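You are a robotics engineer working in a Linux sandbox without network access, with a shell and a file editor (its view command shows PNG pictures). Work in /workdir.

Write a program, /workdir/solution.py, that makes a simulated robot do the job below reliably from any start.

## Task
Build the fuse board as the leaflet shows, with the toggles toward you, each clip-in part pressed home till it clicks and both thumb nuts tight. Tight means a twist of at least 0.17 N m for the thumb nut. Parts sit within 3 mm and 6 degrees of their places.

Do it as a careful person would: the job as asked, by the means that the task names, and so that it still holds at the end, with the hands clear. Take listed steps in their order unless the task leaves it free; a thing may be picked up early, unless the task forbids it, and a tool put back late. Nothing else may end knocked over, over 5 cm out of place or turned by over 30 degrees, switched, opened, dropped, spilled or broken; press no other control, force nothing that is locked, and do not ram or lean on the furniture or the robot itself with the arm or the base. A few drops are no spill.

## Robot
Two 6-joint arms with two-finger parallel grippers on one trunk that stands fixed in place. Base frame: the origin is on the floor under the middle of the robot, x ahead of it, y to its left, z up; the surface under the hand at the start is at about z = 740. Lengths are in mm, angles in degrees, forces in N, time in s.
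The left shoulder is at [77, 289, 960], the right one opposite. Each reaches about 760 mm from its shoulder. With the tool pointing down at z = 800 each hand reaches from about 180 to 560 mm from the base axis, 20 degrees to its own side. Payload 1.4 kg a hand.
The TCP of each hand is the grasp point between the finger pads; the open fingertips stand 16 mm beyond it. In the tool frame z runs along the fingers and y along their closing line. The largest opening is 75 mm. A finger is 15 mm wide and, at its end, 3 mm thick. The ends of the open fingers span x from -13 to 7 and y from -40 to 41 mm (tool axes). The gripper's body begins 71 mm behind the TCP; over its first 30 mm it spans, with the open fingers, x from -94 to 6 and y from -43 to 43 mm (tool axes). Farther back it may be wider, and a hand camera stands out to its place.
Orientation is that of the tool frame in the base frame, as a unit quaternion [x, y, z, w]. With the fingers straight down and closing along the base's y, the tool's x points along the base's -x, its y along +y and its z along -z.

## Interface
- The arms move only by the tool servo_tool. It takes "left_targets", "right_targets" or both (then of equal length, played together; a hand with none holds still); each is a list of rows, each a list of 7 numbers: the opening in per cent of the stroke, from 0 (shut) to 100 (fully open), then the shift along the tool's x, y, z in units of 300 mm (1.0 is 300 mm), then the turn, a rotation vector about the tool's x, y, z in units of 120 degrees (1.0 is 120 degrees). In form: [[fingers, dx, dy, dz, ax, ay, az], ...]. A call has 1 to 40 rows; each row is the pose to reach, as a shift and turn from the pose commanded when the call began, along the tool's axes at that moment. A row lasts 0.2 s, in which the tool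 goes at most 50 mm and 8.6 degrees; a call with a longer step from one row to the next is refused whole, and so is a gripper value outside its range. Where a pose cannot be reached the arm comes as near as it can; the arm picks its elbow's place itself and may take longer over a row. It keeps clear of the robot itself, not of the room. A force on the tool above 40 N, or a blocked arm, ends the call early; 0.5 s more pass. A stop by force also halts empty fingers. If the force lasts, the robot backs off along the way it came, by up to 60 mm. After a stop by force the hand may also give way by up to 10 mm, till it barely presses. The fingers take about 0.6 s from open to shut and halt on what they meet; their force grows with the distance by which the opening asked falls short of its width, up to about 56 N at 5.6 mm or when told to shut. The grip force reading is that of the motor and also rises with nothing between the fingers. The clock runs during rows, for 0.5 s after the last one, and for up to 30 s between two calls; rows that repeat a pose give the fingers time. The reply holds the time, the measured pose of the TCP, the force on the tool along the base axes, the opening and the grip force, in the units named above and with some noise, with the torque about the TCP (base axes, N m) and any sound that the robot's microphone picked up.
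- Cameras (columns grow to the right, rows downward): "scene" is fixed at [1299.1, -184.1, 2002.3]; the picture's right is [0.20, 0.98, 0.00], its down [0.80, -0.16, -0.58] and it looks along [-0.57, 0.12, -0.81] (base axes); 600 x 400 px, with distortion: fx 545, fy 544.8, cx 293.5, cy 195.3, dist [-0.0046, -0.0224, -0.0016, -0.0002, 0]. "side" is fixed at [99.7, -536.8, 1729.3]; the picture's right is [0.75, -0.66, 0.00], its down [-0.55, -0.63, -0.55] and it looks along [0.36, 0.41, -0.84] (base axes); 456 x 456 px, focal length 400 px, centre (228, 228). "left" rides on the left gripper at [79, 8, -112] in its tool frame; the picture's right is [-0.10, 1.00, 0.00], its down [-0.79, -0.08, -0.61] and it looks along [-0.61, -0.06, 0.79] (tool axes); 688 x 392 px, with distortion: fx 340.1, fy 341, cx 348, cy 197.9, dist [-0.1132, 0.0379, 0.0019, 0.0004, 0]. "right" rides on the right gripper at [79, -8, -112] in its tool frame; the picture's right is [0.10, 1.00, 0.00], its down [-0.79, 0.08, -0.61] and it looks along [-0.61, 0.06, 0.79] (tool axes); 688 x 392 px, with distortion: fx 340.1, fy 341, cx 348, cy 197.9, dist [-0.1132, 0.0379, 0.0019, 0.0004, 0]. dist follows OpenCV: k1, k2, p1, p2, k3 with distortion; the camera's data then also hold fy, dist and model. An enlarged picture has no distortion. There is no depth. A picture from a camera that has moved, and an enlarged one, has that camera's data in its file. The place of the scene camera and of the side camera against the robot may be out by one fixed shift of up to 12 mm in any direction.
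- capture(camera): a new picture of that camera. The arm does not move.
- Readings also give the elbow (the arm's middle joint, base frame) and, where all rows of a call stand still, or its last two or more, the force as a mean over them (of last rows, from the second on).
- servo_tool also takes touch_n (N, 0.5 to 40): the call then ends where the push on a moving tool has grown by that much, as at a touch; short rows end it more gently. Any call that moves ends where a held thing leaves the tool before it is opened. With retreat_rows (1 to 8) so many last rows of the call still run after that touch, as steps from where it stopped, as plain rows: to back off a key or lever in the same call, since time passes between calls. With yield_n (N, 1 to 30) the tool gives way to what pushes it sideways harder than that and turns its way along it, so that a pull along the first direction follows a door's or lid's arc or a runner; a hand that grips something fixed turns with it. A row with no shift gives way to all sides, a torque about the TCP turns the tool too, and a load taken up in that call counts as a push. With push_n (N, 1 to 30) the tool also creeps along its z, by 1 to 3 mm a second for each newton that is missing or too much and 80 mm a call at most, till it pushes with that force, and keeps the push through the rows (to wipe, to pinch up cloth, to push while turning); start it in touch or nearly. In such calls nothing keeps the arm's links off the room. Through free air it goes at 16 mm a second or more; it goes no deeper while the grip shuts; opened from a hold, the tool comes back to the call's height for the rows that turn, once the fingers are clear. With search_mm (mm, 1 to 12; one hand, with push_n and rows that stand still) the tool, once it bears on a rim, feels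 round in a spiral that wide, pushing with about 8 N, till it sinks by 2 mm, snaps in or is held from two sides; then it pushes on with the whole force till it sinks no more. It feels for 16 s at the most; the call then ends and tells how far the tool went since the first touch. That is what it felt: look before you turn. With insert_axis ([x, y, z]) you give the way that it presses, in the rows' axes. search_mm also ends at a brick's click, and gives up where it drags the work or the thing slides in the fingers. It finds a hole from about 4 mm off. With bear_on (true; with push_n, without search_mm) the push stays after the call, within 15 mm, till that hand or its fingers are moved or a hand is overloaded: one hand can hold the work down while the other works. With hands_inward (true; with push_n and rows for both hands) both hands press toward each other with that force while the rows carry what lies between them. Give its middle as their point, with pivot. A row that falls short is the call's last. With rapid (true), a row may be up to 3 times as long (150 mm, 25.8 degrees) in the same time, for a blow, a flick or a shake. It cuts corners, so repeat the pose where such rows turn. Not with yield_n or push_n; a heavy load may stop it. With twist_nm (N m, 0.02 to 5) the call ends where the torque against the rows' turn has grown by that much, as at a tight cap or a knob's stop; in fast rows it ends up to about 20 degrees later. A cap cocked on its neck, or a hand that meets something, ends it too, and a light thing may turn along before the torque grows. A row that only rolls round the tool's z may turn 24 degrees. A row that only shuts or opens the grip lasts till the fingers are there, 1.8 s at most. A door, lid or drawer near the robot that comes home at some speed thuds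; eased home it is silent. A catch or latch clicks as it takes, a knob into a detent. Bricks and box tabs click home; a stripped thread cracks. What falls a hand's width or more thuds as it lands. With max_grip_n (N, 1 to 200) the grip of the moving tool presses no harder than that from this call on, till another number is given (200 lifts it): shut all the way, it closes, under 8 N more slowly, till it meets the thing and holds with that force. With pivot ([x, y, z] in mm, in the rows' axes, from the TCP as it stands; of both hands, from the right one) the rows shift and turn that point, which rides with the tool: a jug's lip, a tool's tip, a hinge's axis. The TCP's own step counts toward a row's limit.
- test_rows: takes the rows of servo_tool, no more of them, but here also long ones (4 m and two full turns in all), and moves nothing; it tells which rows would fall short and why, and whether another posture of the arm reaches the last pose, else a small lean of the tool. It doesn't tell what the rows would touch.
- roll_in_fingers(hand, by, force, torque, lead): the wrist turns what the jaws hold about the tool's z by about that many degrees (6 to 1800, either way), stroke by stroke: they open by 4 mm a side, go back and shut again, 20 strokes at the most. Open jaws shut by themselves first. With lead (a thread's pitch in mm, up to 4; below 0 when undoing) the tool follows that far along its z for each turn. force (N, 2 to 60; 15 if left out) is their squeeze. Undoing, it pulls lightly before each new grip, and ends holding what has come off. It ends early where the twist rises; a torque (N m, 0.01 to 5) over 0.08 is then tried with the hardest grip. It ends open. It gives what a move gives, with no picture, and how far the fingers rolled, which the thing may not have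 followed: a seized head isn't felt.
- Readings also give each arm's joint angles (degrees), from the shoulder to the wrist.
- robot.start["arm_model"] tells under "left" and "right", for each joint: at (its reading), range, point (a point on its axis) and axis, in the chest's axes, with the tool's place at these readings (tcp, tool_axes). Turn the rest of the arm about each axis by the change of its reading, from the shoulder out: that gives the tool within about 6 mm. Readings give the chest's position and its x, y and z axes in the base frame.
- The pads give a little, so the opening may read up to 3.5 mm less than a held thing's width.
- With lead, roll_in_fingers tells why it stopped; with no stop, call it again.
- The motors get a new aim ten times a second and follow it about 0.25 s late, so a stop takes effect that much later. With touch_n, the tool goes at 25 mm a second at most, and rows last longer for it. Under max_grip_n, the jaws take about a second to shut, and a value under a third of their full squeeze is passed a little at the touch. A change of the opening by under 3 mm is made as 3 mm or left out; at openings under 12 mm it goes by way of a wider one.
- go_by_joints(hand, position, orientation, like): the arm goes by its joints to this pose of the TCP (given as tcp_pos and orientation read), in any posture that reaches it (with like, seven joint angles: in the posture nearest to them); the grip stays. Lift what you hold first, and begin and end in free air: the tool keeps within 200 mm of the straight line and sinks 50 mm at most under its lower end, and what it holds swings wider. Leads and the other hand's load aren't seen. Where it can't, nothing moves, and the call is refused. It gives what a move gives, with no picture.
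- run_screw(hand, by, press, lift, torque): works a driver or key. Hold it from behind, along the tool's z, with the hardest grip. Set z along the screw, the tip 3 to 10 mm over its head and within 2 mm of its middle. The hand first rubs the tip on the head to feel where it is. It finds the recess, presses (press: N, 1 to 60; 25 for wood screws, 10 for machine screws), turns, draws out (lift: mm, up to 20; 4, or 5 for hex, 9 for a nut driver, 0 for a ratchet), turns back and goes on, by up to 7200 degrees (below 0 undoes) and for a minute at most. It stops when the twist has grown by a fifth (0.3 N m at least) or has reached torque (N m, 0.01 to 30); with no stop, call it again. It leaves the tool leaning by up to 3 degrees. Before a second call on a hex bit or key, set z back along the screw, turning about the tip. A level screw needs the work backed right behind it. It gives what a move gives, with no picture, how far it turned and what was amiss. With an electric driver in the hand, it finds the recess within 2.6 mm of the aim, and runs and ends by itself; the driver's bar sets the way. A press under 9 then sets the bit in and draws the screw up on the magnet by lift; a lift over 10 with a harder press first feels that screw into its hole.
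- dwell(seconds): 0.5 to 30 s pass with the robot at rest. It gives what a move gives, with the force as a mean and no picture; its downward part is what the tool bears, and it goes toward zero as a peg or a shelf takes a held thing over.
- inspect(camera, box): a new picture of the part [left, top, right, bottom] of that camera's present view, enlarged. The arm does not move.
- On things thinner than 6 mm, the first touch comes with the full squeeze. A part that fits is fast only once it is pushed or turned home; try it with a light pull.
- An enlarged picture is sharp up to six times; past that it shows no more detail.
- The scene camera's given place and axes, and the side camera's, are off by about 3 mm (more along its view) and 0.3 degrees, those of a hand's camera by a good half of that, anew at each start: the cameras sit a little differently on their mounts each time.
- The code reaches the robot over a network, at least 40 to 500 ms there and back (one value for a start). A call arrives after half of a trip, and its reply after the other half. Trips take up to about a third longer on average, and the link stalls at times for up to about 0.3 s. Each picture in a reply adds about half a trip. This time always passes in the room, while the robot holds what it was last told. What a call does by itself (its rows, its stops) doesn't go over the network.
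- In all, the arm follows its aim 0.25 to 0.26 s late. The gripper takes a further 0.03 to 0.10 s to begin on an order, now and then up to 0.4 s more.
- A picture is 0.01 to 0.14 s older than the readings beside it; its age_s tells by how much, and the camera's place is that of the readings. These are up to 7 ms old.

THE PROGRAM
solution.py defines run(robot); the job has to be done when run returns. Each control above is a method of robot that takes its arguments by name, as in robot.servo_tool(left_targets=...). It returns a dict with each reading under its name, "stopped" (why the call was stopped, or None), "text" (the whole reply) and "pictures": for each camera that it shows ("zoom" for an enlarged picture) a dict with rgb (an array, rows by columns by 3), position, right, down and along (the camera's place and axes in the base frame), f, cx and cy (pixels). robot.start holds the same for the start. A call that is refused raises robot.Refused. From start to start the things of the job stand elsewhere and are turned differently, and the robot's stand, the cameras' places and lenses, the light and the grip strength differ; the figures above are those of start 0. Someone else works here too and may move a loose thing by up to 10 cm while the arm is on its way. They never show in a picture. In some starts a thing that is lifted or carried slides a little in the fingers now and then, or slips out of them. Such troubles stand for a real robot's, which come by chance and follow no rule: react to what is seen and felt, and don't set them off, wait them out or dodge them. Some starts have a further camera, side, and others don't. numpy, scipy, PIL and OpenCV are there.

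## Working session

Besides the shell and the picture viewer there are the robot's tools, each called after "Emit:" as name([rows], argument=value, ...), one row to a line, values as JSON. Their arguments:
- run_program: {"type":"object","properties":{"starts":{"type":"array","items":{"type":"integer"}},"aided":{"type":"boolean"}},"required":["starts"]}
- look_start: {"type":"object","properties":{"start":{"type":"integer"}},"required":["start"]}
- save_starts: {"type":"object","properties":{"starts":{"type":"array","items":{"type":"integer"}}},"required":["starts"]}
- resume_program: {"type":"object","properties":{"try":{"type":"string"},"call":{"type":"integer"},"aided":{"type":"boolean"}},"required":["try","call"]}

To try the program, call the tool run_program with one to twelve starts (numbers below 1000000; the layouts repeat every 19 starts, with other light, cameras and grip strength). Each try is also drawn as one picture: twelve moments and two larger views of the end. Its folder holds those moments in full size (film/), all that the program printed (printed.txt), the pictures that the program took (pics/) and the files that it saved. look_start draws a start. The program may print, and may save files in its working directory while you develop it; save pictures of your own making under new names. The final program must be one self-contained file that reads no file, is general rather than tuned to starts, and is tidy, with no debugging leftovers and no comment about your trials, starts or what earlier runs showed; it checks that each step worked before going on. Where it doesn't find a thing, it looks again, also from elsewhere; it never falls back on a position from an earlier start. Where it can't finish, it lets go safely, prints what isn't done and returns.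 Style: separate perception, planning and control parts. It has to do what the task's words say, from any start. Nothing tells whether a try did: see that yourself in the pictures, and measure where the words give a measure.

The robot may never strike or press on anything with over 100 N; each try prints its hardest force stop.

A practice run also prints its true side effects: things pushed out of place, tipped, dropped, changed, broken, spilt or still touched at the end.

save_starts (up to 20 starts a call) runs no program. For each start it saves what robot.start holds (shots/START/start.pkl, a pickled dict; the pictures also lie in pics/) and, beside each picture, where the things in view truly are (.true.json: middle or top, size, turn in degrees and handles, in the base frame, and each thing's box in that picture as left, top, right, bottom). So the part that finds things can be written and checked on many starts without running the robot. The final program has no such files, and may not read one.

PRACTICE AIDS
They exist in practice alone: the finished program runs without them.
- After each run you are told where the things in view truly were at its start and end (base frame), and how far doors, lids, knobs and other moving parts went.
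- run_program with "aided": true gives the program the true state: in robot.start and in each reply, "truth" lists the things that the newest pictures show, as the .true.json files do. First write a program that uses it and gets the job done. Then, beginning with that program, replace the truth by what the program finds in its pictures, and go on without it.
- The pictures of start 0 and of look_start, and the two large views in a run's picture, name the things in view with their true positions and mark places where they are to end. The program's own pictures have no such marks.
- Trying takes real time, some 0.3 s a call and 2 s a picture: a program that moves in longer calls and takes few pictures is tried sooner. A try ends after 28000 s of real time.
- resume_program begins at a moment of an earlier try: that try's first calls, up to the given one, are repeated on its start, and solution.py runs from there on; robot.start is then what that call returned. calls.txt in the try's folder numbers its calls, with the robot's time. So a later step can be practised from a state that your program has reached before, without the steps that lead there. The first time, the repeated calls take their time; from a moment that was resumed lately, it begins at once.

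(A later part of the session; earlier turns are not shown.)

```bash
cd /workdir; cat src/80_job.py src/55_fallen.py
```

```text
# ======================================================================================
# The scene: what is known about the things on the table, and how it is kept true
# ======================================================================================

# Bearing from the shoulder, distance from it, height, yaw and lean of a hand that looks over its half of the table.
LOOKOUTS = ((25, 250, 1040, 0, 8), (-5, 260, 1080, 0, 14), (-35, 280, 1080, 0, 14),
            (-10, 330, 960, 70, -10), (10, 330, 960, -70, -10), (-20, 400, 1030, 30, 14), (22, 400, 1010, 0, 16))
GOOD_FIT, HELD_FIT = .38, .3
HOLD_SPREAD = np.array([1, .5, 1, 1.2, 2.5, 1.2])


@dataclass(eq=False)
class Part:
    kind: Kind
    frame: np.ndarray
    seated: bool = False
    fast: bool = True           # false of a nut that is on its stud but not yet tight

    @property
    def middle(self):
        return apply(self.frame, self.kind.shape.middle)

    @property
    def corners(self):
        return apply(self.frame, self.kind.hull.corners)


class Scene:
    def __init__(self, robot):
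        self.calibration = Calibration(pose(rot_z(-90), (500, 0, TABLE)))
        self.arms = [Arm(robot, name, self.calibration) for name in SIDES]
        for arm, other in zip(self.arms, self.arms[::-1]):
            arm.keep_out = boxed(other.model.body(other.home, STROKE), 30)
        self.cameras = Cameras(robot, self.arms)
        self.leaflet = self.board @ shift(0, 170, 0)
        self.parts, self.calibrated = [], False

    @property
    def board(self):
        return self.calibration.board

    @property
    def area(self):
        """The part of the bench round the board where things can lie."""
        return self.board[:2, 3:] + [[-300, 400], [-600, 600]]

    @property
    def holder(self):
        return next((arm for arm in self.arms if arm.held), None)

    def other(self, arm):
        return self.arms[arm is self.arms[0]]

    def placed(self, without):
        for arm in self.arms:
            if arm.held:
                arm.held.frame = arm.tool @ inverse(arm.hold)
        return [part for part in self.parts if part not in without]

    def loose(self, kind=None):
        return [part for part in self.parts if not part.seated and kind in (None, part.kind)]

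    def obstacles(self, *without):
        return ([(BOARD_HULL, self.board), (LEAFLET.hull, self.leaflet), (TRUNK, np.eye(4))]
                + [(part.kind.hull, part.frame) for part in self.placed(without)])

    def scenery(self, *without):
        return [(BOARD, self.board), (LEAFLET.shape, self.leaflet)] + [(part.kind.shape, part.frame) for part in self.placed(without)]

    def route(self, arm, posture, opening=None):
        load = arm.held and apply(inverse(arm.hold), arm.held.kind.skin)
        *links, hand = self.other(arm).body()
        obstacles = self.obstacles(arm.held) + boxed(links, 15) + [hand]
        arm.model.base = arm.model.usual_base
        arm.follow(plan_route(arm, arm.joints, posture, max(arm.width, opening or 0), obstacles, load), opening=opening)

    def park(self, arm):
        if np.abs(arm.joints - arm.home).max() > 8:
            self.route(arm, arm.home)

    def travel(self, arm, posture, opening=None):
        """Go to a posture, once the other arm is out of the way if its hand is empty."""
        if not self.other(arm).held:
            self.park(self.other(arm))
        self.route(arm, posture, opening)

    def sight_board(self, arm, view, doubt):
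        """Fit the board in a hand's picture and let that improve the calibration."""
        first = not self.calibration.sightings
        guesses = [shift(x, y, 0) @ self.board for x in (-40, 0, 40) for y in range(-160, 161, 40)] if first else [self.board]
        spread = doubt * np.array([9, 9, 9, 2.5, 2.5, 2.5])
        fit = max((fit_pose([view], BOARD, guess, spread, pivot=view.frame) for guess in guesses), key=lambda fit: fit.score * min(fit.points, 300))
        fit = fit_pose([view], BOARD, fit.frame, (3, 3, 3, 1, 1, 1), pivot=fit.frame, count=600)
        if fit.score < .4 or fit.points < 150:
            return False
        if first:
            self.calibration.restart(pose(self.board[:3, :3], (*fit.frame[:2, 3], TABLE)))
        self.calibration.add(arm.side, arm.motors, arm.slack, view.frame, fit)
        self.leaflet = self.board @ shift(0, 170, 0)
        return True

    def calibrate(self):
        """Find the board, and learn from it where the arms and all the cameras truly are."""
        for arm in self.arms:
            arm.anchor()
        for arm in self.arms:
            eyes, seen = [], 0
            while seen < 6 and len(eyes) < 12:
                target = self.board[:3, 3] + 20 * Z
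                self.travel(arm, plan_viewpoint(arm, target, max(220, 340 - 30 * seen), self.obstacles(), eyes))
                view = self.cameras.take(arm.name)
                eyes.append(view.frame[:3, 3])
                seen += self.sight_board(arm, view, max(.25, 1 / (1 + seen)))
            if seen < 3:
                raise Trouble(f'the {arm.name} camera does not find the board')
        stops, corners = self.lookouts(), apply(self.board, BOARD.corners)
        for name in list(self.cameras.fixed):
            self.travel(*stops[self.clearest(name, corners, stops)])
            view = self.cameras.take(name, corners)
            fit = fit_pose([view], BOARD, self.board, (8, 8, 8, .3, .3, .3), pivot=view.frame)
            if fit.score > GOOD_FIT:
                self.cameras.corrections[name] = self.board @ inverse(fit.frame)
            else:
                self.cameras.fixed.remove(name)
        self.calibrated = True

    def lookouts(self):
        """Arms, each with a posture in which it looks over the table or rests."""
        stops = []
        for arm in self.arms:
            for bearing, distance, height, yaw, lean in LOOKOUTS:
                place = (60, 300 * arm.side, height) + rot_z(bearing * arm.side) @ X * distance
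                posture = arm.model.solve(pose(pointing_down((bearing + yaw) * arm.side, lean), place))
                if arm.model.margins(posture).min() > 1:
                    stops.append((arm, posture))
        return stops

    def clearest(self, name, points, stops):
        """The index of the stop at which the arms hide the fewest of some points from a fixed camera."""
        wide = self.cameras.wide[name]
        bodies = [arm.model.body(posture, STROKE) + self.other(arm).model.body(self.other(arm).home, STROKE) for arm, posture in stops]
        return np.argmin([np.isfinite(wide.trace(body, wide.project(points))[0]).sum() for body in bodies])

    def overview(self):
        """Pictures of the whole table from both hands, and of each tile of it from the fixed cameras."""
        stops, views = self.lookouts(), []
        tile = np.array(list(itertools.product(np.linspace(-170, 170, 7), np.linspace(-230, 230, 9), (0, 70))))
        tiles = [(name, self.board[:3, 3] + (x, y, 0) + tile) for name in self.cameras.fixed for x in (-115, 175) for y in (-400, 0, 400)]
        moments = [self.clearest(name, points, stops) for name, points in tiles]
        for index, (arm, posture) in enumerate(stops):
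            self.travel(arm, posture)
            views.append(self.cameras.take(arm.name))
            views += [self.cameras.take(name, points, 6) for (name, points), moment in zip(tiles, moments) if moment == index]
        return views

    def look_round(self, spot):
        """Three pictures of a spot on the table from different sides."""
        arm, views = self.arms[int(spot[1] < 0)], []
        for _ in range(3):
            eyes = [view.frame[:3, 3] for view in views]
            self.travel(arm, plan_viewpoint(arm, np.r_[spot[:2], TABLE + 15], 270, self.obstacles(), eyes))
            views.append(self.cameras.take(arm.name))
        return views

    def take_stock(self):
        """Look over the whole table for the parts that are not yet fitted, and more closely wherever something is in doubt."""
        views, seated = self.overview(), [part for part in self.parts if part.seated]
        known = [(BOARD_HULL, self.board), (TRUNK, np.eye(4))] + [(part.kind.hull, part.frame) for part in seated]
        self.cameras.rebalance(views, known)
        self.leaflet = find_leaflet(Survey(views, known).best_views(LEAFLET.shape, self.board @ shift(0, 225, 0), 5), self.board)
        wanted, looked_at = [kind for kind, _ in ASSEMBLY], []
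        for part in seated:
            wanted.remove(part.kind)
        for last in (False, False, True):
            survey = Survey(views, known + [(LEAFLET.hull, self.leaflet)])
            found = survey.find_all(wanted, self.area)
            self.parts = seated + [Part(kind, frame) for kind, frame, _ in found]
            spots = [frame[:3, 3] for _, frame, score in found if score < SURE_MATCH] + survey.strange_spots(self.area)[:2 * (len(wanted) - len(found))]
            count = len(views)
            for spot in spots * (not last):
                if all(norm((spot - other)[:2]) > 110 for other in looked_at):
                    looked_at.append(spot)
                    views += self.look_round(spot)
            if len(views) == count:
                break

    def search(self, part):
        """Find a part anew near its last place."""
        spot = np.r_[part.middle[:2], TABLE + 15]
        self.parts.remove(part)
        views = self.look_round(spot) + [self.cameras.take(name, cube_round(spot, 170), 6) for name in self.cameras.fixed]
        score, frame = Survey(views, self.obstacles()).find(part.kind, np.clip(spot[:2, None] + [-190, 190], *self.area.T[..., None]))
        if score < LEAST_MATCH:
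            return self.take_stock()
        part.frame = frame
        self.parts.append(part)

    def match(self, view, part, frame, spread, pivot=None):
        """Fit a part to a picture; the score tells how well both edges and colour agree."""
        others = self.scenery(part)
        fit = fit_pose([view], part.kind.shape, frame, spread, others, pivot)
        fit.score *= min(1, fit.points / 40) * min(1, .4 + key_share(view, part.kind, fit.frame, others))
        return fit

    def relocate(self, part, view):
        """Bring a loose part's pose up to date from a close picture. Returns whether it is still about where it was."""
        kind, middle = part.kind, shift(part.middle)
        guesses = [part.frame]
        if not kind.round:
            guesses += [middle @ pose(rot_z(180)) @ inverse(middle) @ part.frame, part.frame @ pose(rot_z(180))]
        guesses = [guess for index, guess in enumerate(guesses) if all(distance_between(kind, guess, other) > 1 for other in guesses[:index])]
        for doubt in (4, 12):
            spread = (doubt, doubt, 1.5, .4, .4, .01 if kind.round else 2 + doubt)
            fits = [self.match(view, part, guess, spread) for guess in guesses]
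            guess, best = max(zip(guesses, fits), key=lambda pair: pair[1].score + .03 * (pair[1] is fits[0]))
            if best.score > GOOD_FIT:
                frame = weigh_fits(kind.shape, guess, middle, np.diag(np.square((20, 20, 1, .2, .2, 20))), [(view, best)], 110 / kind.shape.radius)
                stayed, part.frame = distance_between(kind, frame, part.frame) < 9, frame
                return stayed
        raise Lost(part, 'is not where it was')

    def refit_held(self, arm, views):
        """Measure how a part sits in the fingers. A picture only tells where it is across the line of sight."""
        part, pads = arm.held, arm.tool @ shift(0, 0, 8)
        frame = arm.tool @ inverse(arm.hold)
        slide = unit(pads[2, :3] * (1, 0, 1))
        for doubt, needed in ((1, HELD_FIT), (3, GOOD_FIT)):
            spread = HOLD_SPREAD * (doubt, 1, doubt, 1, .25 if part.kind.round else doubt, 1)
            fits = [self.match(view, part, frame, spread * (2.5, 2, 2.5, 1, 1.5, 1), pads) for view in views]
            if max(fit.score for fit in fits[:None if part.kind.large else 1]) > needed:
                break
        else:
            raise Trouble(f'the {part.kind.name} does not sit in the fingers as it should')
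        good = [(view, fit) for view, fit in zip(views, fits) if fit.score > HELD_FIT]
        part.frame = weigh_fits(part.kind.shape, frame, pads, doubt_matrix(spread, 1.5 * doubt * slide), good,
                                150 / part.kind.shape.radius if len(views) > 1 else 20)
        arm.hold = inverse(part.frame) @ arm.tool

    def register(self, arm):
        """Set an arm's model right for the place at hand by its picture of the board. Returns the picture."""
        view = self.cameras.take(arm.name)
        built = Shape(BOARD.solids + [solid.moved(inverse(self.board) @ part.frame) for part in self.parts
                                      if part.seated for solid in part.kind.shape.solids])
        loose = [(part.kind.shape, part.frame) for part in self.placed(()) if not part.seated]
        fit = fit_pose([view], built, self.board, (1.2, 1.2, 1.2, .25, .25, .25), loose, view.frame, 1200)
        if fit.score > .3:
            arm.model.base = self.board @ inverse(fit.frame) @ arm.model.base
            arm.sighted(view, False)
        return view


# ======================================================================================
# Perception: finding one part that may lie anywhere and in any way, as after a fall
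# ======================================================================================

class Relief:
    """The heights of some placed shapes over an area of the table."""

    def __init__(self, things, area, cell):
        self.origin, self.cell = area[:, 0] - cell, cell
        self.grid = table_grid(area + [-cell, 2 * cell], cell, 0)
        eye = self.grid.mean((0, 1)) + 1e5 * Z
        rays = unit(self.grid - eye).reshape(-1, 3)
        self.heights = np.maximum(eye[2] + trace(things, eye, rays)[0] * rays[:, 2], TABLE).reshape(self.grid.shape[:2])

    def at(self, points):
        cells = np.clip(np.round((points[..., :2] - self.origin) / self.cell).astype(int), 0, np.array(self.heights.shape) - 1)
        return self.heights[cells[..., 0], cells[..., 1]]


class Surprise(Swatch):
    """A view's colours, set against those that the known things would give it."""

    def __init__(self, view, known, area):
        super().__init__(view)
        height, width = self.codes.shape
        step = int(np.clip(view.f / (view.frame[2, 3] - TABLE) * 2.5, 3, 6))
        pixels = np.stack(np.meshgrid(np.arange(0, width, step), np.arange(0, height, step)), -1) + (step - 1) / 2
        distance, paint, _, owner = (values.reshape(*pixels.shape[:2], -1)[..., 0] for values in view.trace(known, pixels.reshape(-1, 2)))
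        ground = view.on_plane(pixels, TABLE)[..., :2]
        beyond = (owner < 0) & np.any((ground < area[:, 0]) | (ground > area[:, 1] + (100, 0)), -1)

        def enlarged(image):
            return cv2.dilate(image.astype(np.float32), np.ones((3, 3))).repeat(step, 0).repeat(step, 1)[:height, :width]

        self.codes[enlarged(beyond | np.isin(owner, [k for k, (shape, _) in enumerate(known) if shape is LEAFLET.shape])) > 0] = UNSEEN
        self.depths = enlarged(np.minimum(distance, 1e4))
        self.usual = functools.reduce(np.maximum, (enlarged(paint == each) * agreements()[each][self.codes] for each in np.unique(paint)))

    def judge(self, points, paints):
        """Whether some painted points can be seen, how well they agree with the picture, and how well the known things do there."""
        pixels = np.clip(self.view.project(points) + .5, 0, np.array(self.codes.shape[::-1]) - 1).astype(int)
        index = pixels[..., 1] * self.codes.shape[1] + pixels[..., 0]
        codes = self.codes.take(index)
        seen = (codes != UNSEEN) & (norm(points - self.view.frame[:3, 3]) < self.depths.take(index) + 2)
        return seen, agreements()[paints, codes], self.usual.take(index)


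@functools.cache
def speckles(kind):
    """Points all over a kind of part with their normals and paints, and the share that each has in a score."""
    random, shape, hits = np.random.default_rng(0), kind.shape, []
    for eye in shape.middle + 1500 * unit(random.normal(size=(60, 3))):
        rays = unit(random.uniform(shape.low, shape.high, (400, 3)) - eye)
        distance, paint, normal = shape.trace(eye, rays)
        hits.append(np.c_[eye + np.minimum(distance, 1e4)[:, None] * rays, normal, paint][np.isfinite(distance)])
    hits = random.permutation(np.vstack(hits))
    groups = [hits[hits[:, 6] == paint] for paint in np.unique(hits[:, 6])]
    sizes = np.array([np.sqrt(len(group) / len(hits)) + .4 * (group[0, 6] == kind.key) for group in groups])
    points, normals, paints = np.split(np.vstack([group[:int(150 * size / sizes.sum())] for group, size in zip(groups, sizes)]), (3, 6), 1)
    return points, normals, paints[:, 0].astype(int)


class Hunt:
    """Pictures in which one part is looked for among the known things."""

    def __init__(self, kind, views, known, area):
        self.kind, self.known, self.area = kind, known, area
        self.surprises = [Surprise(view, known, area) for view in views]
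        self.points, self.normals, self.paints = speckles(kind)
        self.relief = Relief(known, area, 3)
        self.relief.heights = cv2.erode(self.relief.heights, np.ones((3, 3)))
        self.feet = np.vstack([kind.hull.corners, kind.skin[::len(kind.skin) // 60 + 1]])

    def seeds(self):
        """The places in the air over the known things that look most like the part's telling paint."""
        floor = np.dstack([self.relief.grid[..., :2], self.relief.heights])[::2, ::2]
        grid = floor[:, :, None] + np.arange(4, min(2 * self.kind.shape.radius, 90), 6)[:, None] * Z
        gains, counts = np.zeros((2, *grid.shape[:3]))
        for surprise in self.surprises:
            near = surprise.view.covers(surprise.view.project(floor))
            seen, agreed, usual = surprise.judge(grid[near], self.kind.key)
            gains[near] += seen * (agreed - usual)
            counts[near] += seen
        gains = ndimage.gaussian_filter(gains / (counts + 2), self.kind.key_points.std(0).min() / 12, mode='nearest')
        peaks = (gains == ndimage.maximum_filter(gains, 7)) & (gains > max(.02, gains.max() / 3))
        return grid[peaks][np.argsort(-gains[peaks])[:4]]

    def drops(self, frames):
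        """How far the part would sink from some poses till it lay on something."""
        feet = apply(frames, self.feet)
        return (feet[..., 2] - self.relief.at(feet)).min(-1)

    def landed(self, frames, leeway):
        drops = self.drops(frames)
        return pose(frames[..., :3, :3], frames[..., :3, 3] - np.multiply.outer(drops - np.clip(drops, 0, leeway), Z))

    def gains(self, frames):
        """How much better the pictures are explained with the part at each of some poses."""
        points, total = apply(frames, self.points), np.zeros(frames.shape[:-2])
        for surprise in self.surprises:
            near = surprise.view.covers(surprise.view.project(points[..., 0, :])) | self.kind.large
            sights = unit(apply(inverse(frames[near]), surprise.view.frame[None, :3, 3])[:, 0] - self.kind.shape.middle)
            seen, agreed, usual = surprise.judge(points[near], self.paints)
            total[near] += np.mean(np.maximum(sights @ self.normals.T, 0) * seen * (agreed - usual), 1)
        return total

    def distinct(self, frames, count, apart):
        """The best few of some poses that differ."""
        chosen = []
        for frame in frames[np.argsort(-self.gains(frames))[:400]]:
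            if len(chosen) < count and all(distance_between(self.kind, frame, other) > apart for other in chosen):
                chosen.append(frame)
        return np.array(chosen)

    def guesses(self, seeds, turns, level):
        """Poses that put the telling paint near some places, after a random descent; level ones only turn about the vertical."""
        random, radius, leeway = np.random.default_rng(0), self.kind.shape.radius, 0 if level else 5
        keys = self.points[self.paints == self.kind.key]
        offsets = np.einsum('nij,nj->ni', turns, (random.choice(keys, len(turns)) + keys.mean(0)) / 2)
        frames = np.vstack([self.distinct(self.landed(pose(turns, seed - offsets), leeway), 4 if level else 30, radius / 2) for seed in seeds])
        spread = np.repeat((2 + radius / 12, 10), 3) * (1, 1, 1, not level, not level, 1)
        for shrink in .78 ** np.arange(8):
            steps = random.normal(size=(len(frames), 24, 6)) * spread * shrink * (np.arange(24) > 0)[:, None]
            pivots = pose(place=apply(frames, keys.mean(0)[None]))
            trials = self.landed(pivots @ twist(steps) @ inverse(pivots) @ frames[:, None], leeway)
            frames = trials[np.arange(len(frames)), self.gains(trials).argmax(1)]
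        return self.distinct(frames, 3 if level else 8, 3 + radius / 6)

    def check(self, frame, level):
        """How well edges and colours agree once a pose is laid exactly on the pictures, and that pose."""
        kind, points = self.kind, apply(frame, self.points)
        sizes = [np.mean(surprise.judge(points, self.paints)[0]) ** 2 * surprise.view.f / norm(surprise.view.frame[:3, 3] - frame[:3, 3])
                 for surprise in self.surprises]
        best = [self.surprises[index] for index in np.argsort(sizes)[::-1][:4] if sizes[index] >= .25 * max(sizes)]
        doubt = 1.5 + kind.shape.radius / 25
        spread = (doubt, doubt, .6, .3, .3, 8) if level else (doubt, doubt, doubt, 6, 6, 6)
        fit = fit_pose([surprise.view for surprise in best], kind.shape, frame, spread, self.known, count=120)
        points, sums = apply(fit.frame, self.points), np.zeros(2)
        for surprise in best:
            seen, agreed, usual = surprise.judge(points, self.paints)
            weights = seen * np.maximum(np.sum(self.normals @ fit.frame[:3, :3].T * unit(surprise.view.frame[:3, 3] - points), 1), 0)
            sums += weights.sum(), weights @ (agreed - usual / 2)
        drop = self.drops(fit.frame)
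        likely = (1 if level else .87) / (1 + ((drop - np.clip(drop, -2, 7)) / 4) ** 2)
        on_table = level and apply(frame, self.feet)[:, 2].min() < TABLE + 1
        return likely * fit.score * np.sqrt(max(sums[1], 0) / (sums[0] + 3)), kind.settled(fit.frame) if on_table else fit.frame

    def find(self):
        """The score and the pose of the best match."""
        seeds, tumbles = self.seeds(), Rotation.random(1500, random_state=0).as_matrix()
        if not len(seeds):
            return 0, None
        guesses = [(frame, True) for up in self.kind.ups for frame in self.guesses(seeds, rot_z(np.arange(0, 360, 5)) @ upending(up), True)]
        guesses += [(frame, False) for frame in self.guesses(seeds, tumbles[tumbles[:, 2, 2] > (0 if self.kind.large else -2)], False)]
        gains = self.gains(np.array([frame for frame, _ in guesses]))
        return max((self.check(*guess) for guess, gain in zip(guesses, gains) if gain >= min(.6 * gains.max(), gains.max() - .1)),
                   key=lambda match: match[0])
```

```bash
cd /workdir; cat src/90_hands.py src/95_run.py
```

```text
# ======================================================================================
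# Control: taking, passing, setting down and seating parts
# ======================================================================================

class Handler:
    def __init__(self, scene):
        self.scene, self.cameras = scene, scene.cameras

    def look_at_held(self, arm, from_afar=False):
        if abs(arm.width - arm.held_width) > 4.5:
            raise arm.loss()
        corners = apply(arm.tool @ inverse(arm.hold), arm.held.kind.hull.corners)
        views = [self.cameras.take(arm.name, corners, 2.5)]
        views += [self.cameras.take(name, corners, 6) for name in self.cameras.fixed if from_afar or arm.held.kind.large]
        self.scene.refit_held(arm, views)

    @staticmethod
    def reach(arm, hover, goal, tolerance):
        """Go straight from a pose in the clear to a goal. Small steps go astray, so after a miss the whole way is gone again."""
        arm.settle(hover, 12 * unit(hover[:3, 3] - goal[:3, 3]), 1.5, 2)
        for allowed in tolerance * np.array([1, 1.15, 1.4, 2.5]):
            arm.move(goal, 40)
            if norm(arm.tool[:3, 3] - goal[:3, 3]) < allowed:
                return
            arm.move(shift(min(1, 25 / norm(hover[:3, 3] - goal[:3, 3])) * (hover - goal)[:3, 3]) @ goal, 50, free=False)
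        raise Trouble(f'the {arm.name} hand does not get to the part')

    def close_on(self, arm, part, hold, width):
        arm.grip(0, part.kind.squeeze)
        if abs(arm.width + 1 - width) > 4:
            raise Trouble(f'the fingers did not close on the {part.kind.name} as they should')
        miss = untwist(inverse(part.frame @ hold) @ arm.tool)
        arm.held, arm.hold, arm.held_width, arm.mishaps = part, hold @ twist(miss * (1, 0, 1, 0, 1, 0)), arm.width, 0

    def let_go(self, arm):
        """Open the fingers and draw them back. Returns the part."""
        part, opening = arm.held, min(STROKE, arm.width + 1 + 2 * FINGER_GAP)
        arm.anchor()
        part.frame, arm.held = arm.tool @ inverse(arm.hold), None
        arm.grip(opening)
        self.withdraw(arm)
        return part

    def lower_and_let_go(self, arm):
        """Put the held part down on whatever is under it. Returns the part."""
        part, depths = arm.held, np.arange(0, 400, 3)
        skins = apply(arm.tool @ inverse(arm.hold), part.kind.skin) - np.multiply.outer(depths, Z)[:, None]
        room = np.minimum(gaps(skins, self.scene.obstacles(part), 3), skins[..., 2] - TABLE).min(1)
        with contextlib.suppress(Trouble):
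            arm.move(shift(-depths[np.argmax(room < 1)] * Z) @ arm.tool, SLOW, free=False)
        return self.let_go(arm) if arm.held else part

    def withdraw(self, arm):
        """Draw an empty hand back into the clear."""
        if arm.opening == 0:
            arm.grip(min(STROKE, max(arm.width + 1 + 2 * FINGER_GAP, 24)))
        obstacles = self.scene.obstacles() + self.scene.other(arm).body()
        if clearances(arm, arm.joints[None], [arm.width], obstacles, 20)[0] < 15:
            arm.move(plan_approach(arm, arm.tool, arm.width, obstacles), 50, free=False)

    def lift(self, arm):
        load = apply(inverse(arm.hold), arm.held.kind.skin)
        arm.move(plan_approach(arm, arm.tool, arm.width, self.scene.obstacles(arm.held), Z[None], load), 50, free=False)

    def approach(self, part, move, opening):
        """Go near a part and look at it. Returns a pose in the clear and the tool's pose at the part."""
        scene, arm, hold = self.scene, move.arm, move.grip.tools
        part.frame = move.start
        arm.anchor()
        hover = plan_approach(arm, part.frame @ hold, opening, scene.obstacles())
        scene.travel(arm, arm.posture(hover), opening)
        if not scene.relocate(part, self.cameras.take(arm.name)):
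            raise Trouble(f'the {part.kind.name} lies otherwise than was thought')
        part.frame = min(part.frame @ part.kind.twins, key=lambda frame: norm(untwist(inverse(move.start) @ frame)))
        return shift(hover[:3, 3] - (move.start @ hold)[:3, 3]) @ part.frame @ hold, part.frame @ hold

    def take(self, part, move):
        arm = move.arm
        self.reach(arm, *self.approach(part, move, min(STROKE, move.grip.widths + 2 * FINGER_GAP)), 2)
        self.close_on(arm, part, move.grip.tools, move.grip.widths)
        self.lift(arm)
        self.look_at_held(arm)

    def drag(self, part, move):
        arm, slide = move.arm, move.goal[:3, 3] - move.start[:3, 3]
        hover, touch = self.approach(part, move, 0)
        self.reach(arm, hover, shift(5 * Z) @ touch, 2.5)
        for share, speed in ((0, SLOW), (.5, 40), (1, 40)):
            tool = shift(share * slide) @ touch
            push = arm.lean(-5 * Z + 3 * unit(share * slide), apply(tool, FINGERTIP * Z), arm.posture(tool))
            arm.move(tool, speed, free=False, push=push)
        part.frame = shift((arm.tool - touch)[:3, 3] * (1, 1, 0)) @ part.frame
        arm.anchor()
        arm.move(shift(25 * Z) @ arm.tool, 50, free=False)
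        self.withdraw(arm)
        self.scene.search(part)
        if norm((part.middle - apply(move.start, part.kind.shape.middle))[:2]) < 10:
            raise Trouble(f'the {part.kind.name} did not follow the fingers')

    def hover_over(self, arm, frame):
        """Carry the held part to a place straight above a pose. Returns the height."""
        load = apply(inverse(arm.hold), arm.held.kind.skin)
        hover = plan_approach(arm, frame @ arm.hold, arm.width, self.scene.obstacles(arm.held), Z[None], load)
        self.scene.travel(arm, arm.posture(hover))
        return hover[2, 3] - (frame @ arm.hold)[2, 3]

    def set_down(self, arm, frame):
        height = self.hover_over(arm, frame)
        if arm.mishaps < 2:
            self.look_at_held(arm)
        arm.settle(shift(height * Z) @ frame @ arm.hold, 12 * Z, 1.5)
        arm.move(shift(8 * Z) @ frame @ arm.hold, 50)
        arm.move(shift(-2 * Z) @ frame @ arm.hold, SLOW, free=False)
        part = self.let_go(arm)
        part.frame = frame
        self.scene.relocate(part, self.cameras.take(arm.name))

    def hand_over(self, giver, frame, grip):
        scene, taker, part = self.scene, self.scene.other(giver), giver.held
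        scene.travel(giver, giver.posture(frame @ giver.hold))
        self.look_at_held(giver)
        opening = min(STROKE, grip.widths + 2 * FINGER_GAP)
        scene.travel(taker, taker.posture(giver.tool @ inverse(giver.hold) @ grip.tools @ DRAWN_BACK), opening)
        frame = giver.tool @ inverse(giver.hold)
        fit = scene.match(self.cameras.take(taker.name), part, frame, (3, 3, 3, 1.5, 1.5, 1.5))
        part.frame = fit.frame if fit.score > HELD_FIT else frame
        goal = part.frame @ grip.tools
        self.reach(taker, goal @ DRAWN_BACK, goal, 2)
        self.close_on(taker, part, grip.tools, grip.widths)
        giver.held = None
        giver.grip(min(STROKE, giver.width + 1 + 2 * FINGER_GAP))
        giver.anchor()
        giver.move(giver.tool @ DRAWN_BACK, 50, free=False)
        scene.park(giver)
        taker.anchor()
        self.look_at_held(taker)

    def line_up(self, arm, frame, tolerance, from_afar=False):
        """Hold a part still at a pose over the board, as checked by the cameras."""
        corners = arm.held.kind.hull.corners
        for attempt in range(6):
            self.scene.register(arm)
            self.look_at_held(arm, from_afar and not attempt)
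            misses = apply(arm.held.frame, corners) - apply(frame, corners)
            if norm(misses * (1, 1, .5)).max() < tolerance * (1 + attempt / 6):
                return
            arm.settle(frame @ arm.hold, 12 * Z, 1, 2)
        raise Trouble(f'the {arm.held.kind.name} cannot be held still over its seat')

    def enter(self, arm, seat):
        """Bring the held part into its seat, as far as it goes without force."""
        scene, part = self.scene, arm.held
        place, turn = scene.board @ shift(seat[:3, 3]), pose(seat[:3, :3])
        for share in (1, .6, .3):
            way = plan_entry(arm, ways_in(part.kind, seat, share), place, turn @ arm.hold, scene.obstacles(part))
            if way:
                break
        else:
            raise Trouble(f'the {part.kind.name} cannot be brought to its seat with this grip')
        first = place @ way[0][0] @ turn
        height = self.hover_over(arm, first)
        self.line_up(arm, shift(height * Z) @ first, 3.5, from_afar=True)
        arm.move(first @ arm.hold, 40)
        self.line_up(arm, first, 2.2)
        for step, force in way[1:]:
            arm.move(place @ step @ turn @ arm.hold, SLOW, free=False, push=arm.lean(place[:3, :3] @ force, place[:3, 3]))
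        return place[:3, :3] @ (way[-1][1] * (.5, .5, 0))

    def raise_grip(self, arm, frame):
        """Where the fingers would keep a part from going home, take it again a little higher."""
        tools = pose(place=np.outer(np.arange(7), Z)) @ frame @ arm.hold
        room = clearances(arm, arm.model.solve(tools), [arm.width], self.scene.obstacles(arm.held), 2.5)
        if room[0] < min(1.2, room[-1] - 1):
            part, width = arm.held, arm.width + 1
            arm.anchor()
            arm.held = None
            arm.grip(width + 7)
            arm.move(shift(Z) @ tools[room.argmax()], SLOW, free=False)
            part.frame = shift(Z) @ frame
            self.close_on(arm, part, inverse(frame) @ tools[room.argmax()], width)

    def clip_in(self, arm, seat):
        scene, part, clicks = self.scene, arm.held, arm.clicks
        aside = self.enter(arm, seat)
        if arm.clicks == clicks:
            self.raise_grip(arm, scene.board @ seat)
            arm.press((scene.board @ seat)[:3, 3], aside)
        if arm.clicks == clicks:
            self.lift(arm)
            raise Trouble(f'the {part.kind.name} did not click')
        self.let_go(arm)
        part.frame, part.seated = scene.board @ seat, True

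    def lay_on(self, arm, seat):
        """Put the hood over the rail's parts and the studs."""
        scene, part = self.scene, arm.held
        self.enter(arm, seat)
        arm.anchor()
        if apply(inverse(scene.board @ seat) @ arm.tool @ inverse(arm.hold), part.kind.hull.corners[:4])[:, 2].mean() > 2.5:
            self.lift(arm)
            raise Trouble(f'the {part.kind.name} did not go down')
        self.let_go(arm)
        part.frame, part.seated = scene.board @ seat, True

    def start_nut(self, arm, seat):
        """Set the held nut on its stud, give it one stroke, and try it with a light pull."""
        scene, part = self.scene, arm.held
        stroke = plan_stroke(arm, scene.board @ seat @ shift(THREAD_LENGTH * Z), arm.hold, scene.obstacles(part))
        stroke = stroke[max(0, len(stroke) // 2 - 7):]
        above = shift(8 * Z) @ stroke[0]
        self.line_up(arm, shift(self.hover_over(arm, above) * Z) @ above, 3.5, from_afar=True)
        arm.move(above @ arm.hold, 40)
        self.line_up(arm, above, 1.4)
        down = arm.lean(-3 * Z, stroke[0, :3, 3])
        arm.move(stroke[0] @ arm.hold, SLOW, free=False, push=down)
        for piece in np.array_split(stroke[1:], len(stroke) // 8):
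            down = arm.lean(-3 * Z, stroke[0, :3, 3], arm.posture(piece[-1] @ arm.hold))
            arm.follow([arm.posture(frame @ arm.hold) for frame in piece], STEADY, free=False, push=down)
        arm.move(stroke[-1] @ arm.hold, SLOW, free=False, push=-down)
        caught = (arm.tool @ inverse(arm.hold))[2, 3] < stroke[-1, 2, 3] + 6
        arm.anchor()
        if not caught:
            self.lift(arm)
            raise Trouble('the thumb nut did not catch its thread')
        self.let_go(arm)
        part.frame, part.seated, part.fast = scene.board @ seat, True, False

    @staticmethod
    def take_again(arm, tools, tolerance):
        """Open the fingers round a nut, turn back to the first of some tool poses, and shut them."""
        arm.anchor()
        arm.grip(NUT_OPENING)
        nearest = np.argmin(norm(arm.model.solve(tools) - arm.joints))
        arm.follow([arm.posture(tool) for tool in tools[nearest::-1]])
        arm.settle(tools[0], 10 * Z, tolerance, 2)
        arm.grip(0, NUT.squeeze)
        if abs(arm.width - NUT_WIDTH) > 4:
            raise Trouble('the fingers did not close on the thumb nut')

    def tighten(self, arm, tools):
        """Twist a stalled nut slowly till the fingers slip, which is well before its thread would strip. Returns the greatest torque."""
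        tools, torques = tools[max(0, len(tools) // 2 - 5):][:10], [0]
        self.take_again(arm, tools, 1.3)
        with contextlib.suppress(Trouble):
            for tool in tools[1:]:
                arm.follow([arm.posture(tool)], SLOW, free=False)
                torques.append(arm.torque)
        return max(torques)

    def screw_down(self, part, move):
        """Run a nut down by strokes till it stalls, and tighten it till the twist has twice been well over what is asked."""
        scene, arm = self.scene, move.arm
        tools = shift(Z) @ plan_stroke(arm, move.goal, move.grip.tools, scene.obstacles(part)) @ move.grip.tools
        middle = tools[len(tools) // 2]
        hover = plan_approach(arm, middle, NUT_OPENING, scene.obstacles())
        arm.anchor()
        scene.travel(arm, arm.posture(hover), NUT_OPENING)
        if scene.match(scene.register(arm), part, shift(3 * Z) @ part.frame, (1, 1, 4, .5, .5, .01)).score < HELD_FIT:
            part.seated = False
            raise Lost(part, 'is not on its stud')
        self.reach(arm, hover, middle, 2)
        idle, proofs, turns = [.05], 0, 0
        while proofs < 2:
            if turns > 2 * THREAD_LENGTH / THREAD_PITCH:
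                raise Trouble('the thumb nut does not get tight')
            if not proofs:
                self.take_again(arm, tools, 3)
                turns += 5 * len(tools) / 360
                with contextlib.suppress(Trouble):
                    arm.follow([arm.posture(tool) for tool in tools[1:]], free=False, twist_nm=2 * TIGHT)
                    if arm.torque < np.median(idle) + .8 * TIGHT:
                        idle.append(arm.torque)
                        continue
            turns += .2
            proofs += self.tighten(arm, tools) - np.clip(np.median(idle), 0, .1) > 1.5 * TIGHT
        part.fast = True
        arm.anchor()
        arm.grip(NUT_OPENING)
        self.withdraw(arm)


# ======================================================================================
# The job: what to do next, and what to do when something goes wrong
# ======================================================================================

class Planner:
    """Chooses the next move for the scene as it is."""

    def __init__(self, scene):
        self.scene = scene

    def takings(self, part, obstacles):
        arms = self.scene.arms
        options = ([Options.held(arm) for arm in arms if arm.held is part]
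                   or [Options.at(arm, part.kind, grips_of(part.kind), part.frame, obstacles) for arm in arms])
        return [option for option in options if len(option.frames)]

    def drag(self, part, obstacles):
        return cheapest(plan_drag(part.kind, part.frame, arm, obstacles) for arm in self.scene.arms)

    def turning(self, part):
        return cheapest(plan_turning(arm, part.frame, self.scene.obstacles(part)) for arm in self.scene.arms)

    def aside(self, part, keep_free=()):
        obstacles = self.scene.obstacles(part)
        return plan_aside(part.kind, self.takings(part, obstacles), self.scene.area, obstacles, keep_free)

    def unblock(self, part, way):
        """A move that clears away one of the fewest neighbours that keep some way from being used on a part."""
        scene = self.scene
        blockers = sorted((other for other in scene.loose() if other is not part), key=lambda other: -norm(other.middle - part.middle))
        if not way(part, scene.obstacles(part, *blockers)):
            return None, None
        blockers = [other for other in blockers if norm(other.middle - part.middle) < 300 + part.kind.shape.radius]
        for other in list(blockers):
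            if way(part, scene.obstacles(part, *(rest for rest in blockers if rest is not other))):
                blockers.remove(other)
        return next(((move, other) for other in blockers if (move := self.aside(other, [way_to(part)]))), (None, None))

    def free(self, part):
        """A move toward having a part in the open, and the part that it is for."""
        steps = (lambda: (self.aside(part), part), lambda: self.unblock(part, self.takings),
                 lambda: (self.drag(part, self.scene.obstacles(part)), part), lambda: self.unblock(part, self.drag))
        return next((plan for step in steps if (plan := step())[0]), (None, None))

    def toward_seat(self, kind, seat):
        """A move toward filling a seat, and the part that it is for."""
        scene, plans = self.scene, []
        parts = [scene.holder.held] if scene.holder else scene.loose(kind)
        for part in (part for part in parts if part.kind is kind and not (scene.holder and scene.holder.mishaps > 1)):
            obstacles = scene.obstacles(part)
            plans.append((plan_move(kind, self.takings(part, obstacles), scene.arms, scene.board @ seat, scene.area, obstacles), part))
        return (min((plan for plan in plans if plan[0]), key=lambda plan: plan[0].cost, default=None)
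                or next((plan for part in parts if (plan := self.free(part))[0]), (None, None)))

    def shut_in(self, part):
        """Whether a part lies behind the board, where no hand will get at it once the parts before it are in."""
        x, y, _ = apply(inverse(self.scene.board), part.middle)
        last = max(index for index, (kind, _) in enumerate(ASSEMBLY) if kind is part.kind)
        built = [(kind.hull, self.scene.board @ seat) for kind, seat in ASSEMBLY[:last]]
        return abs(x) < 200 and y > 100 and all(option.grips.costs.min() > 8
                                                 for option in self.takings(part, self.scene.obstacles(*self.scene.loose()) + built))


class Job:
    def __init__(self, scene):
        self.scene, self.planner, self.hands = scene, Planner(scene), Handler(scene)

    def carry_out(self, move, part):
        if move.action == 'drag':
            return self.hands.drag(part, move)
        if move.action == 'screw down':
            return self.hands.screw_down(part, move)
        if not move.arm.held:
            self.hands.take(part, move)
        if move.action == 'set down':
            return self.hands.set_down(move.arm, move.goal)
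        if move.action == 'hand over':
            return self.hands.hand_over(move.arm, move.goal, move.second_grip)
        fit = {HOOD: self.hands.lay_on, NUT: self.hands.start_nut}.get(part.kind, self.hands.clip_in)
        return fit(move.arm, inverse(self.scene.board) @ move.goal)

    def attempt(self, move, part):
        """Carry out a move; if it fails, remember where, so that the next plan differs."""
        if move is None:
            raise Stuck('no way to move a part was found')
        try:
            self.carry_out(move, part)
        except Trouble:
            move.arm.failures.append((move.goal if move.arm.held else move.start) @ move.grip.tools)
            move.arm.mishaps += 1
            raise

    def recover(self, trouble):
        """Get the hands clear, and look again for whatever is in doubt."""
        scene = self.scene
        for arm in scene.arms:
            if not arm.aim_known:
                arm.anchor()
            if not arm.held:
                self.hands.withdraw(arm)
        if isinstance(trouble, Stuck) and scene.holder:
            scene.search(self.hands.lower_and_let_go(scene.holder))
        elif isinstance(trouble, Stuck):
            scene.take_stock()
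        elif isinstance(trouble, Lost):
            scene.search(trouble.part)

    def pursue(self, done, step, patience):
        """Take steps till a goal is reached, getting over so many troubles at most."""
        trouble = None
        for arm in self.scene.arms:
            arm.failures = []
        for _ in range(3 * patience):
            try:
                if trouble:
                    self.recover(trouble)
                trouble = None
                if done():
                    return
                step()
            except Trouble as new:
                trouble, patience = new, patience - (6 if isinstance(new, Stuck) else 1)
                if patience < 0:
                    break
        raise trouble or Trouble('it took too many moves')

    def fetch_early(self):
        """Bring out the parts that the rail's row would shut in."""
        scene = self.scene
        for part in scene.loose():
            try:
                self.pursue(lambda: not scene.holder and (part not in scene.parts or not self.planner.shut_in(part)),
                            lambda: self.attempt(*self.planner.free(scene.holder.held if scene.holder else part)), 4)
            except Stuck:
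                pass
            except Trouble as trouble:
                self.recover(trouble)

    def occupant(self, seat):
        return next((part for part in self.scene.parts if part.seated and norm((part.frame - self.scene.board @ seat)[:3, 3]) < 1), None)

    def filled(self, seat):
        part = self.occupant(seat)
        return part and part.fast

    def install(self, kind, seat):
        def step():
            nut = self.occupant(seat)
            self.attempt(*((self.planner.turning(nut), nut) if nut else self.planner.toward_seat(kind, seat)))

        self.pursue(lambda: self.filled(seat), step, 24)

    def work(self):
        scene = self.scene
        self.pursue(lambda: scene.calibrated, scene.calibrate, 2)
        self.pursue(lambda: scene.parts, scene.take_stock, 2)
        self.fetch_early()
        for kind, seat in ASSEMBLY:
            self.install(kind, seat)

    def leave(self):
        """Put down whatever is held, and take both hands away from the work."""
        scene = self.scene
        with contextlib.suppress(Trouble):
            self.pursue(lambda: not scene.holder, lambda: self.attempt(self.planner.aside(scene.holder.held), scene.holder.held), 4)
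        for arm in scene.arms:
            for _ in range(3):
                with contextlib.suppress(Trouble):
                    arm.anchor()
                    if arm.held:
                        self.hands.lower_and_let_go(arm)
                    self.hands.withdraw(arm)
                    scene.park(arm)
                    break


def run(robot):
    job = Job(Scene(robot))
    try:
        job.work()
    except (Trouble, robot.Refused) as trouble:
        print(f'Stopped: {trouble}.')
    job.leave()
    undone = [kind.name for kind, seat in ASSEMBLY if not job.filled(seat)]
    print('Not fitted: ' + ', '.join(undone) + '.' if undone else 'The fuse board is built.')
```

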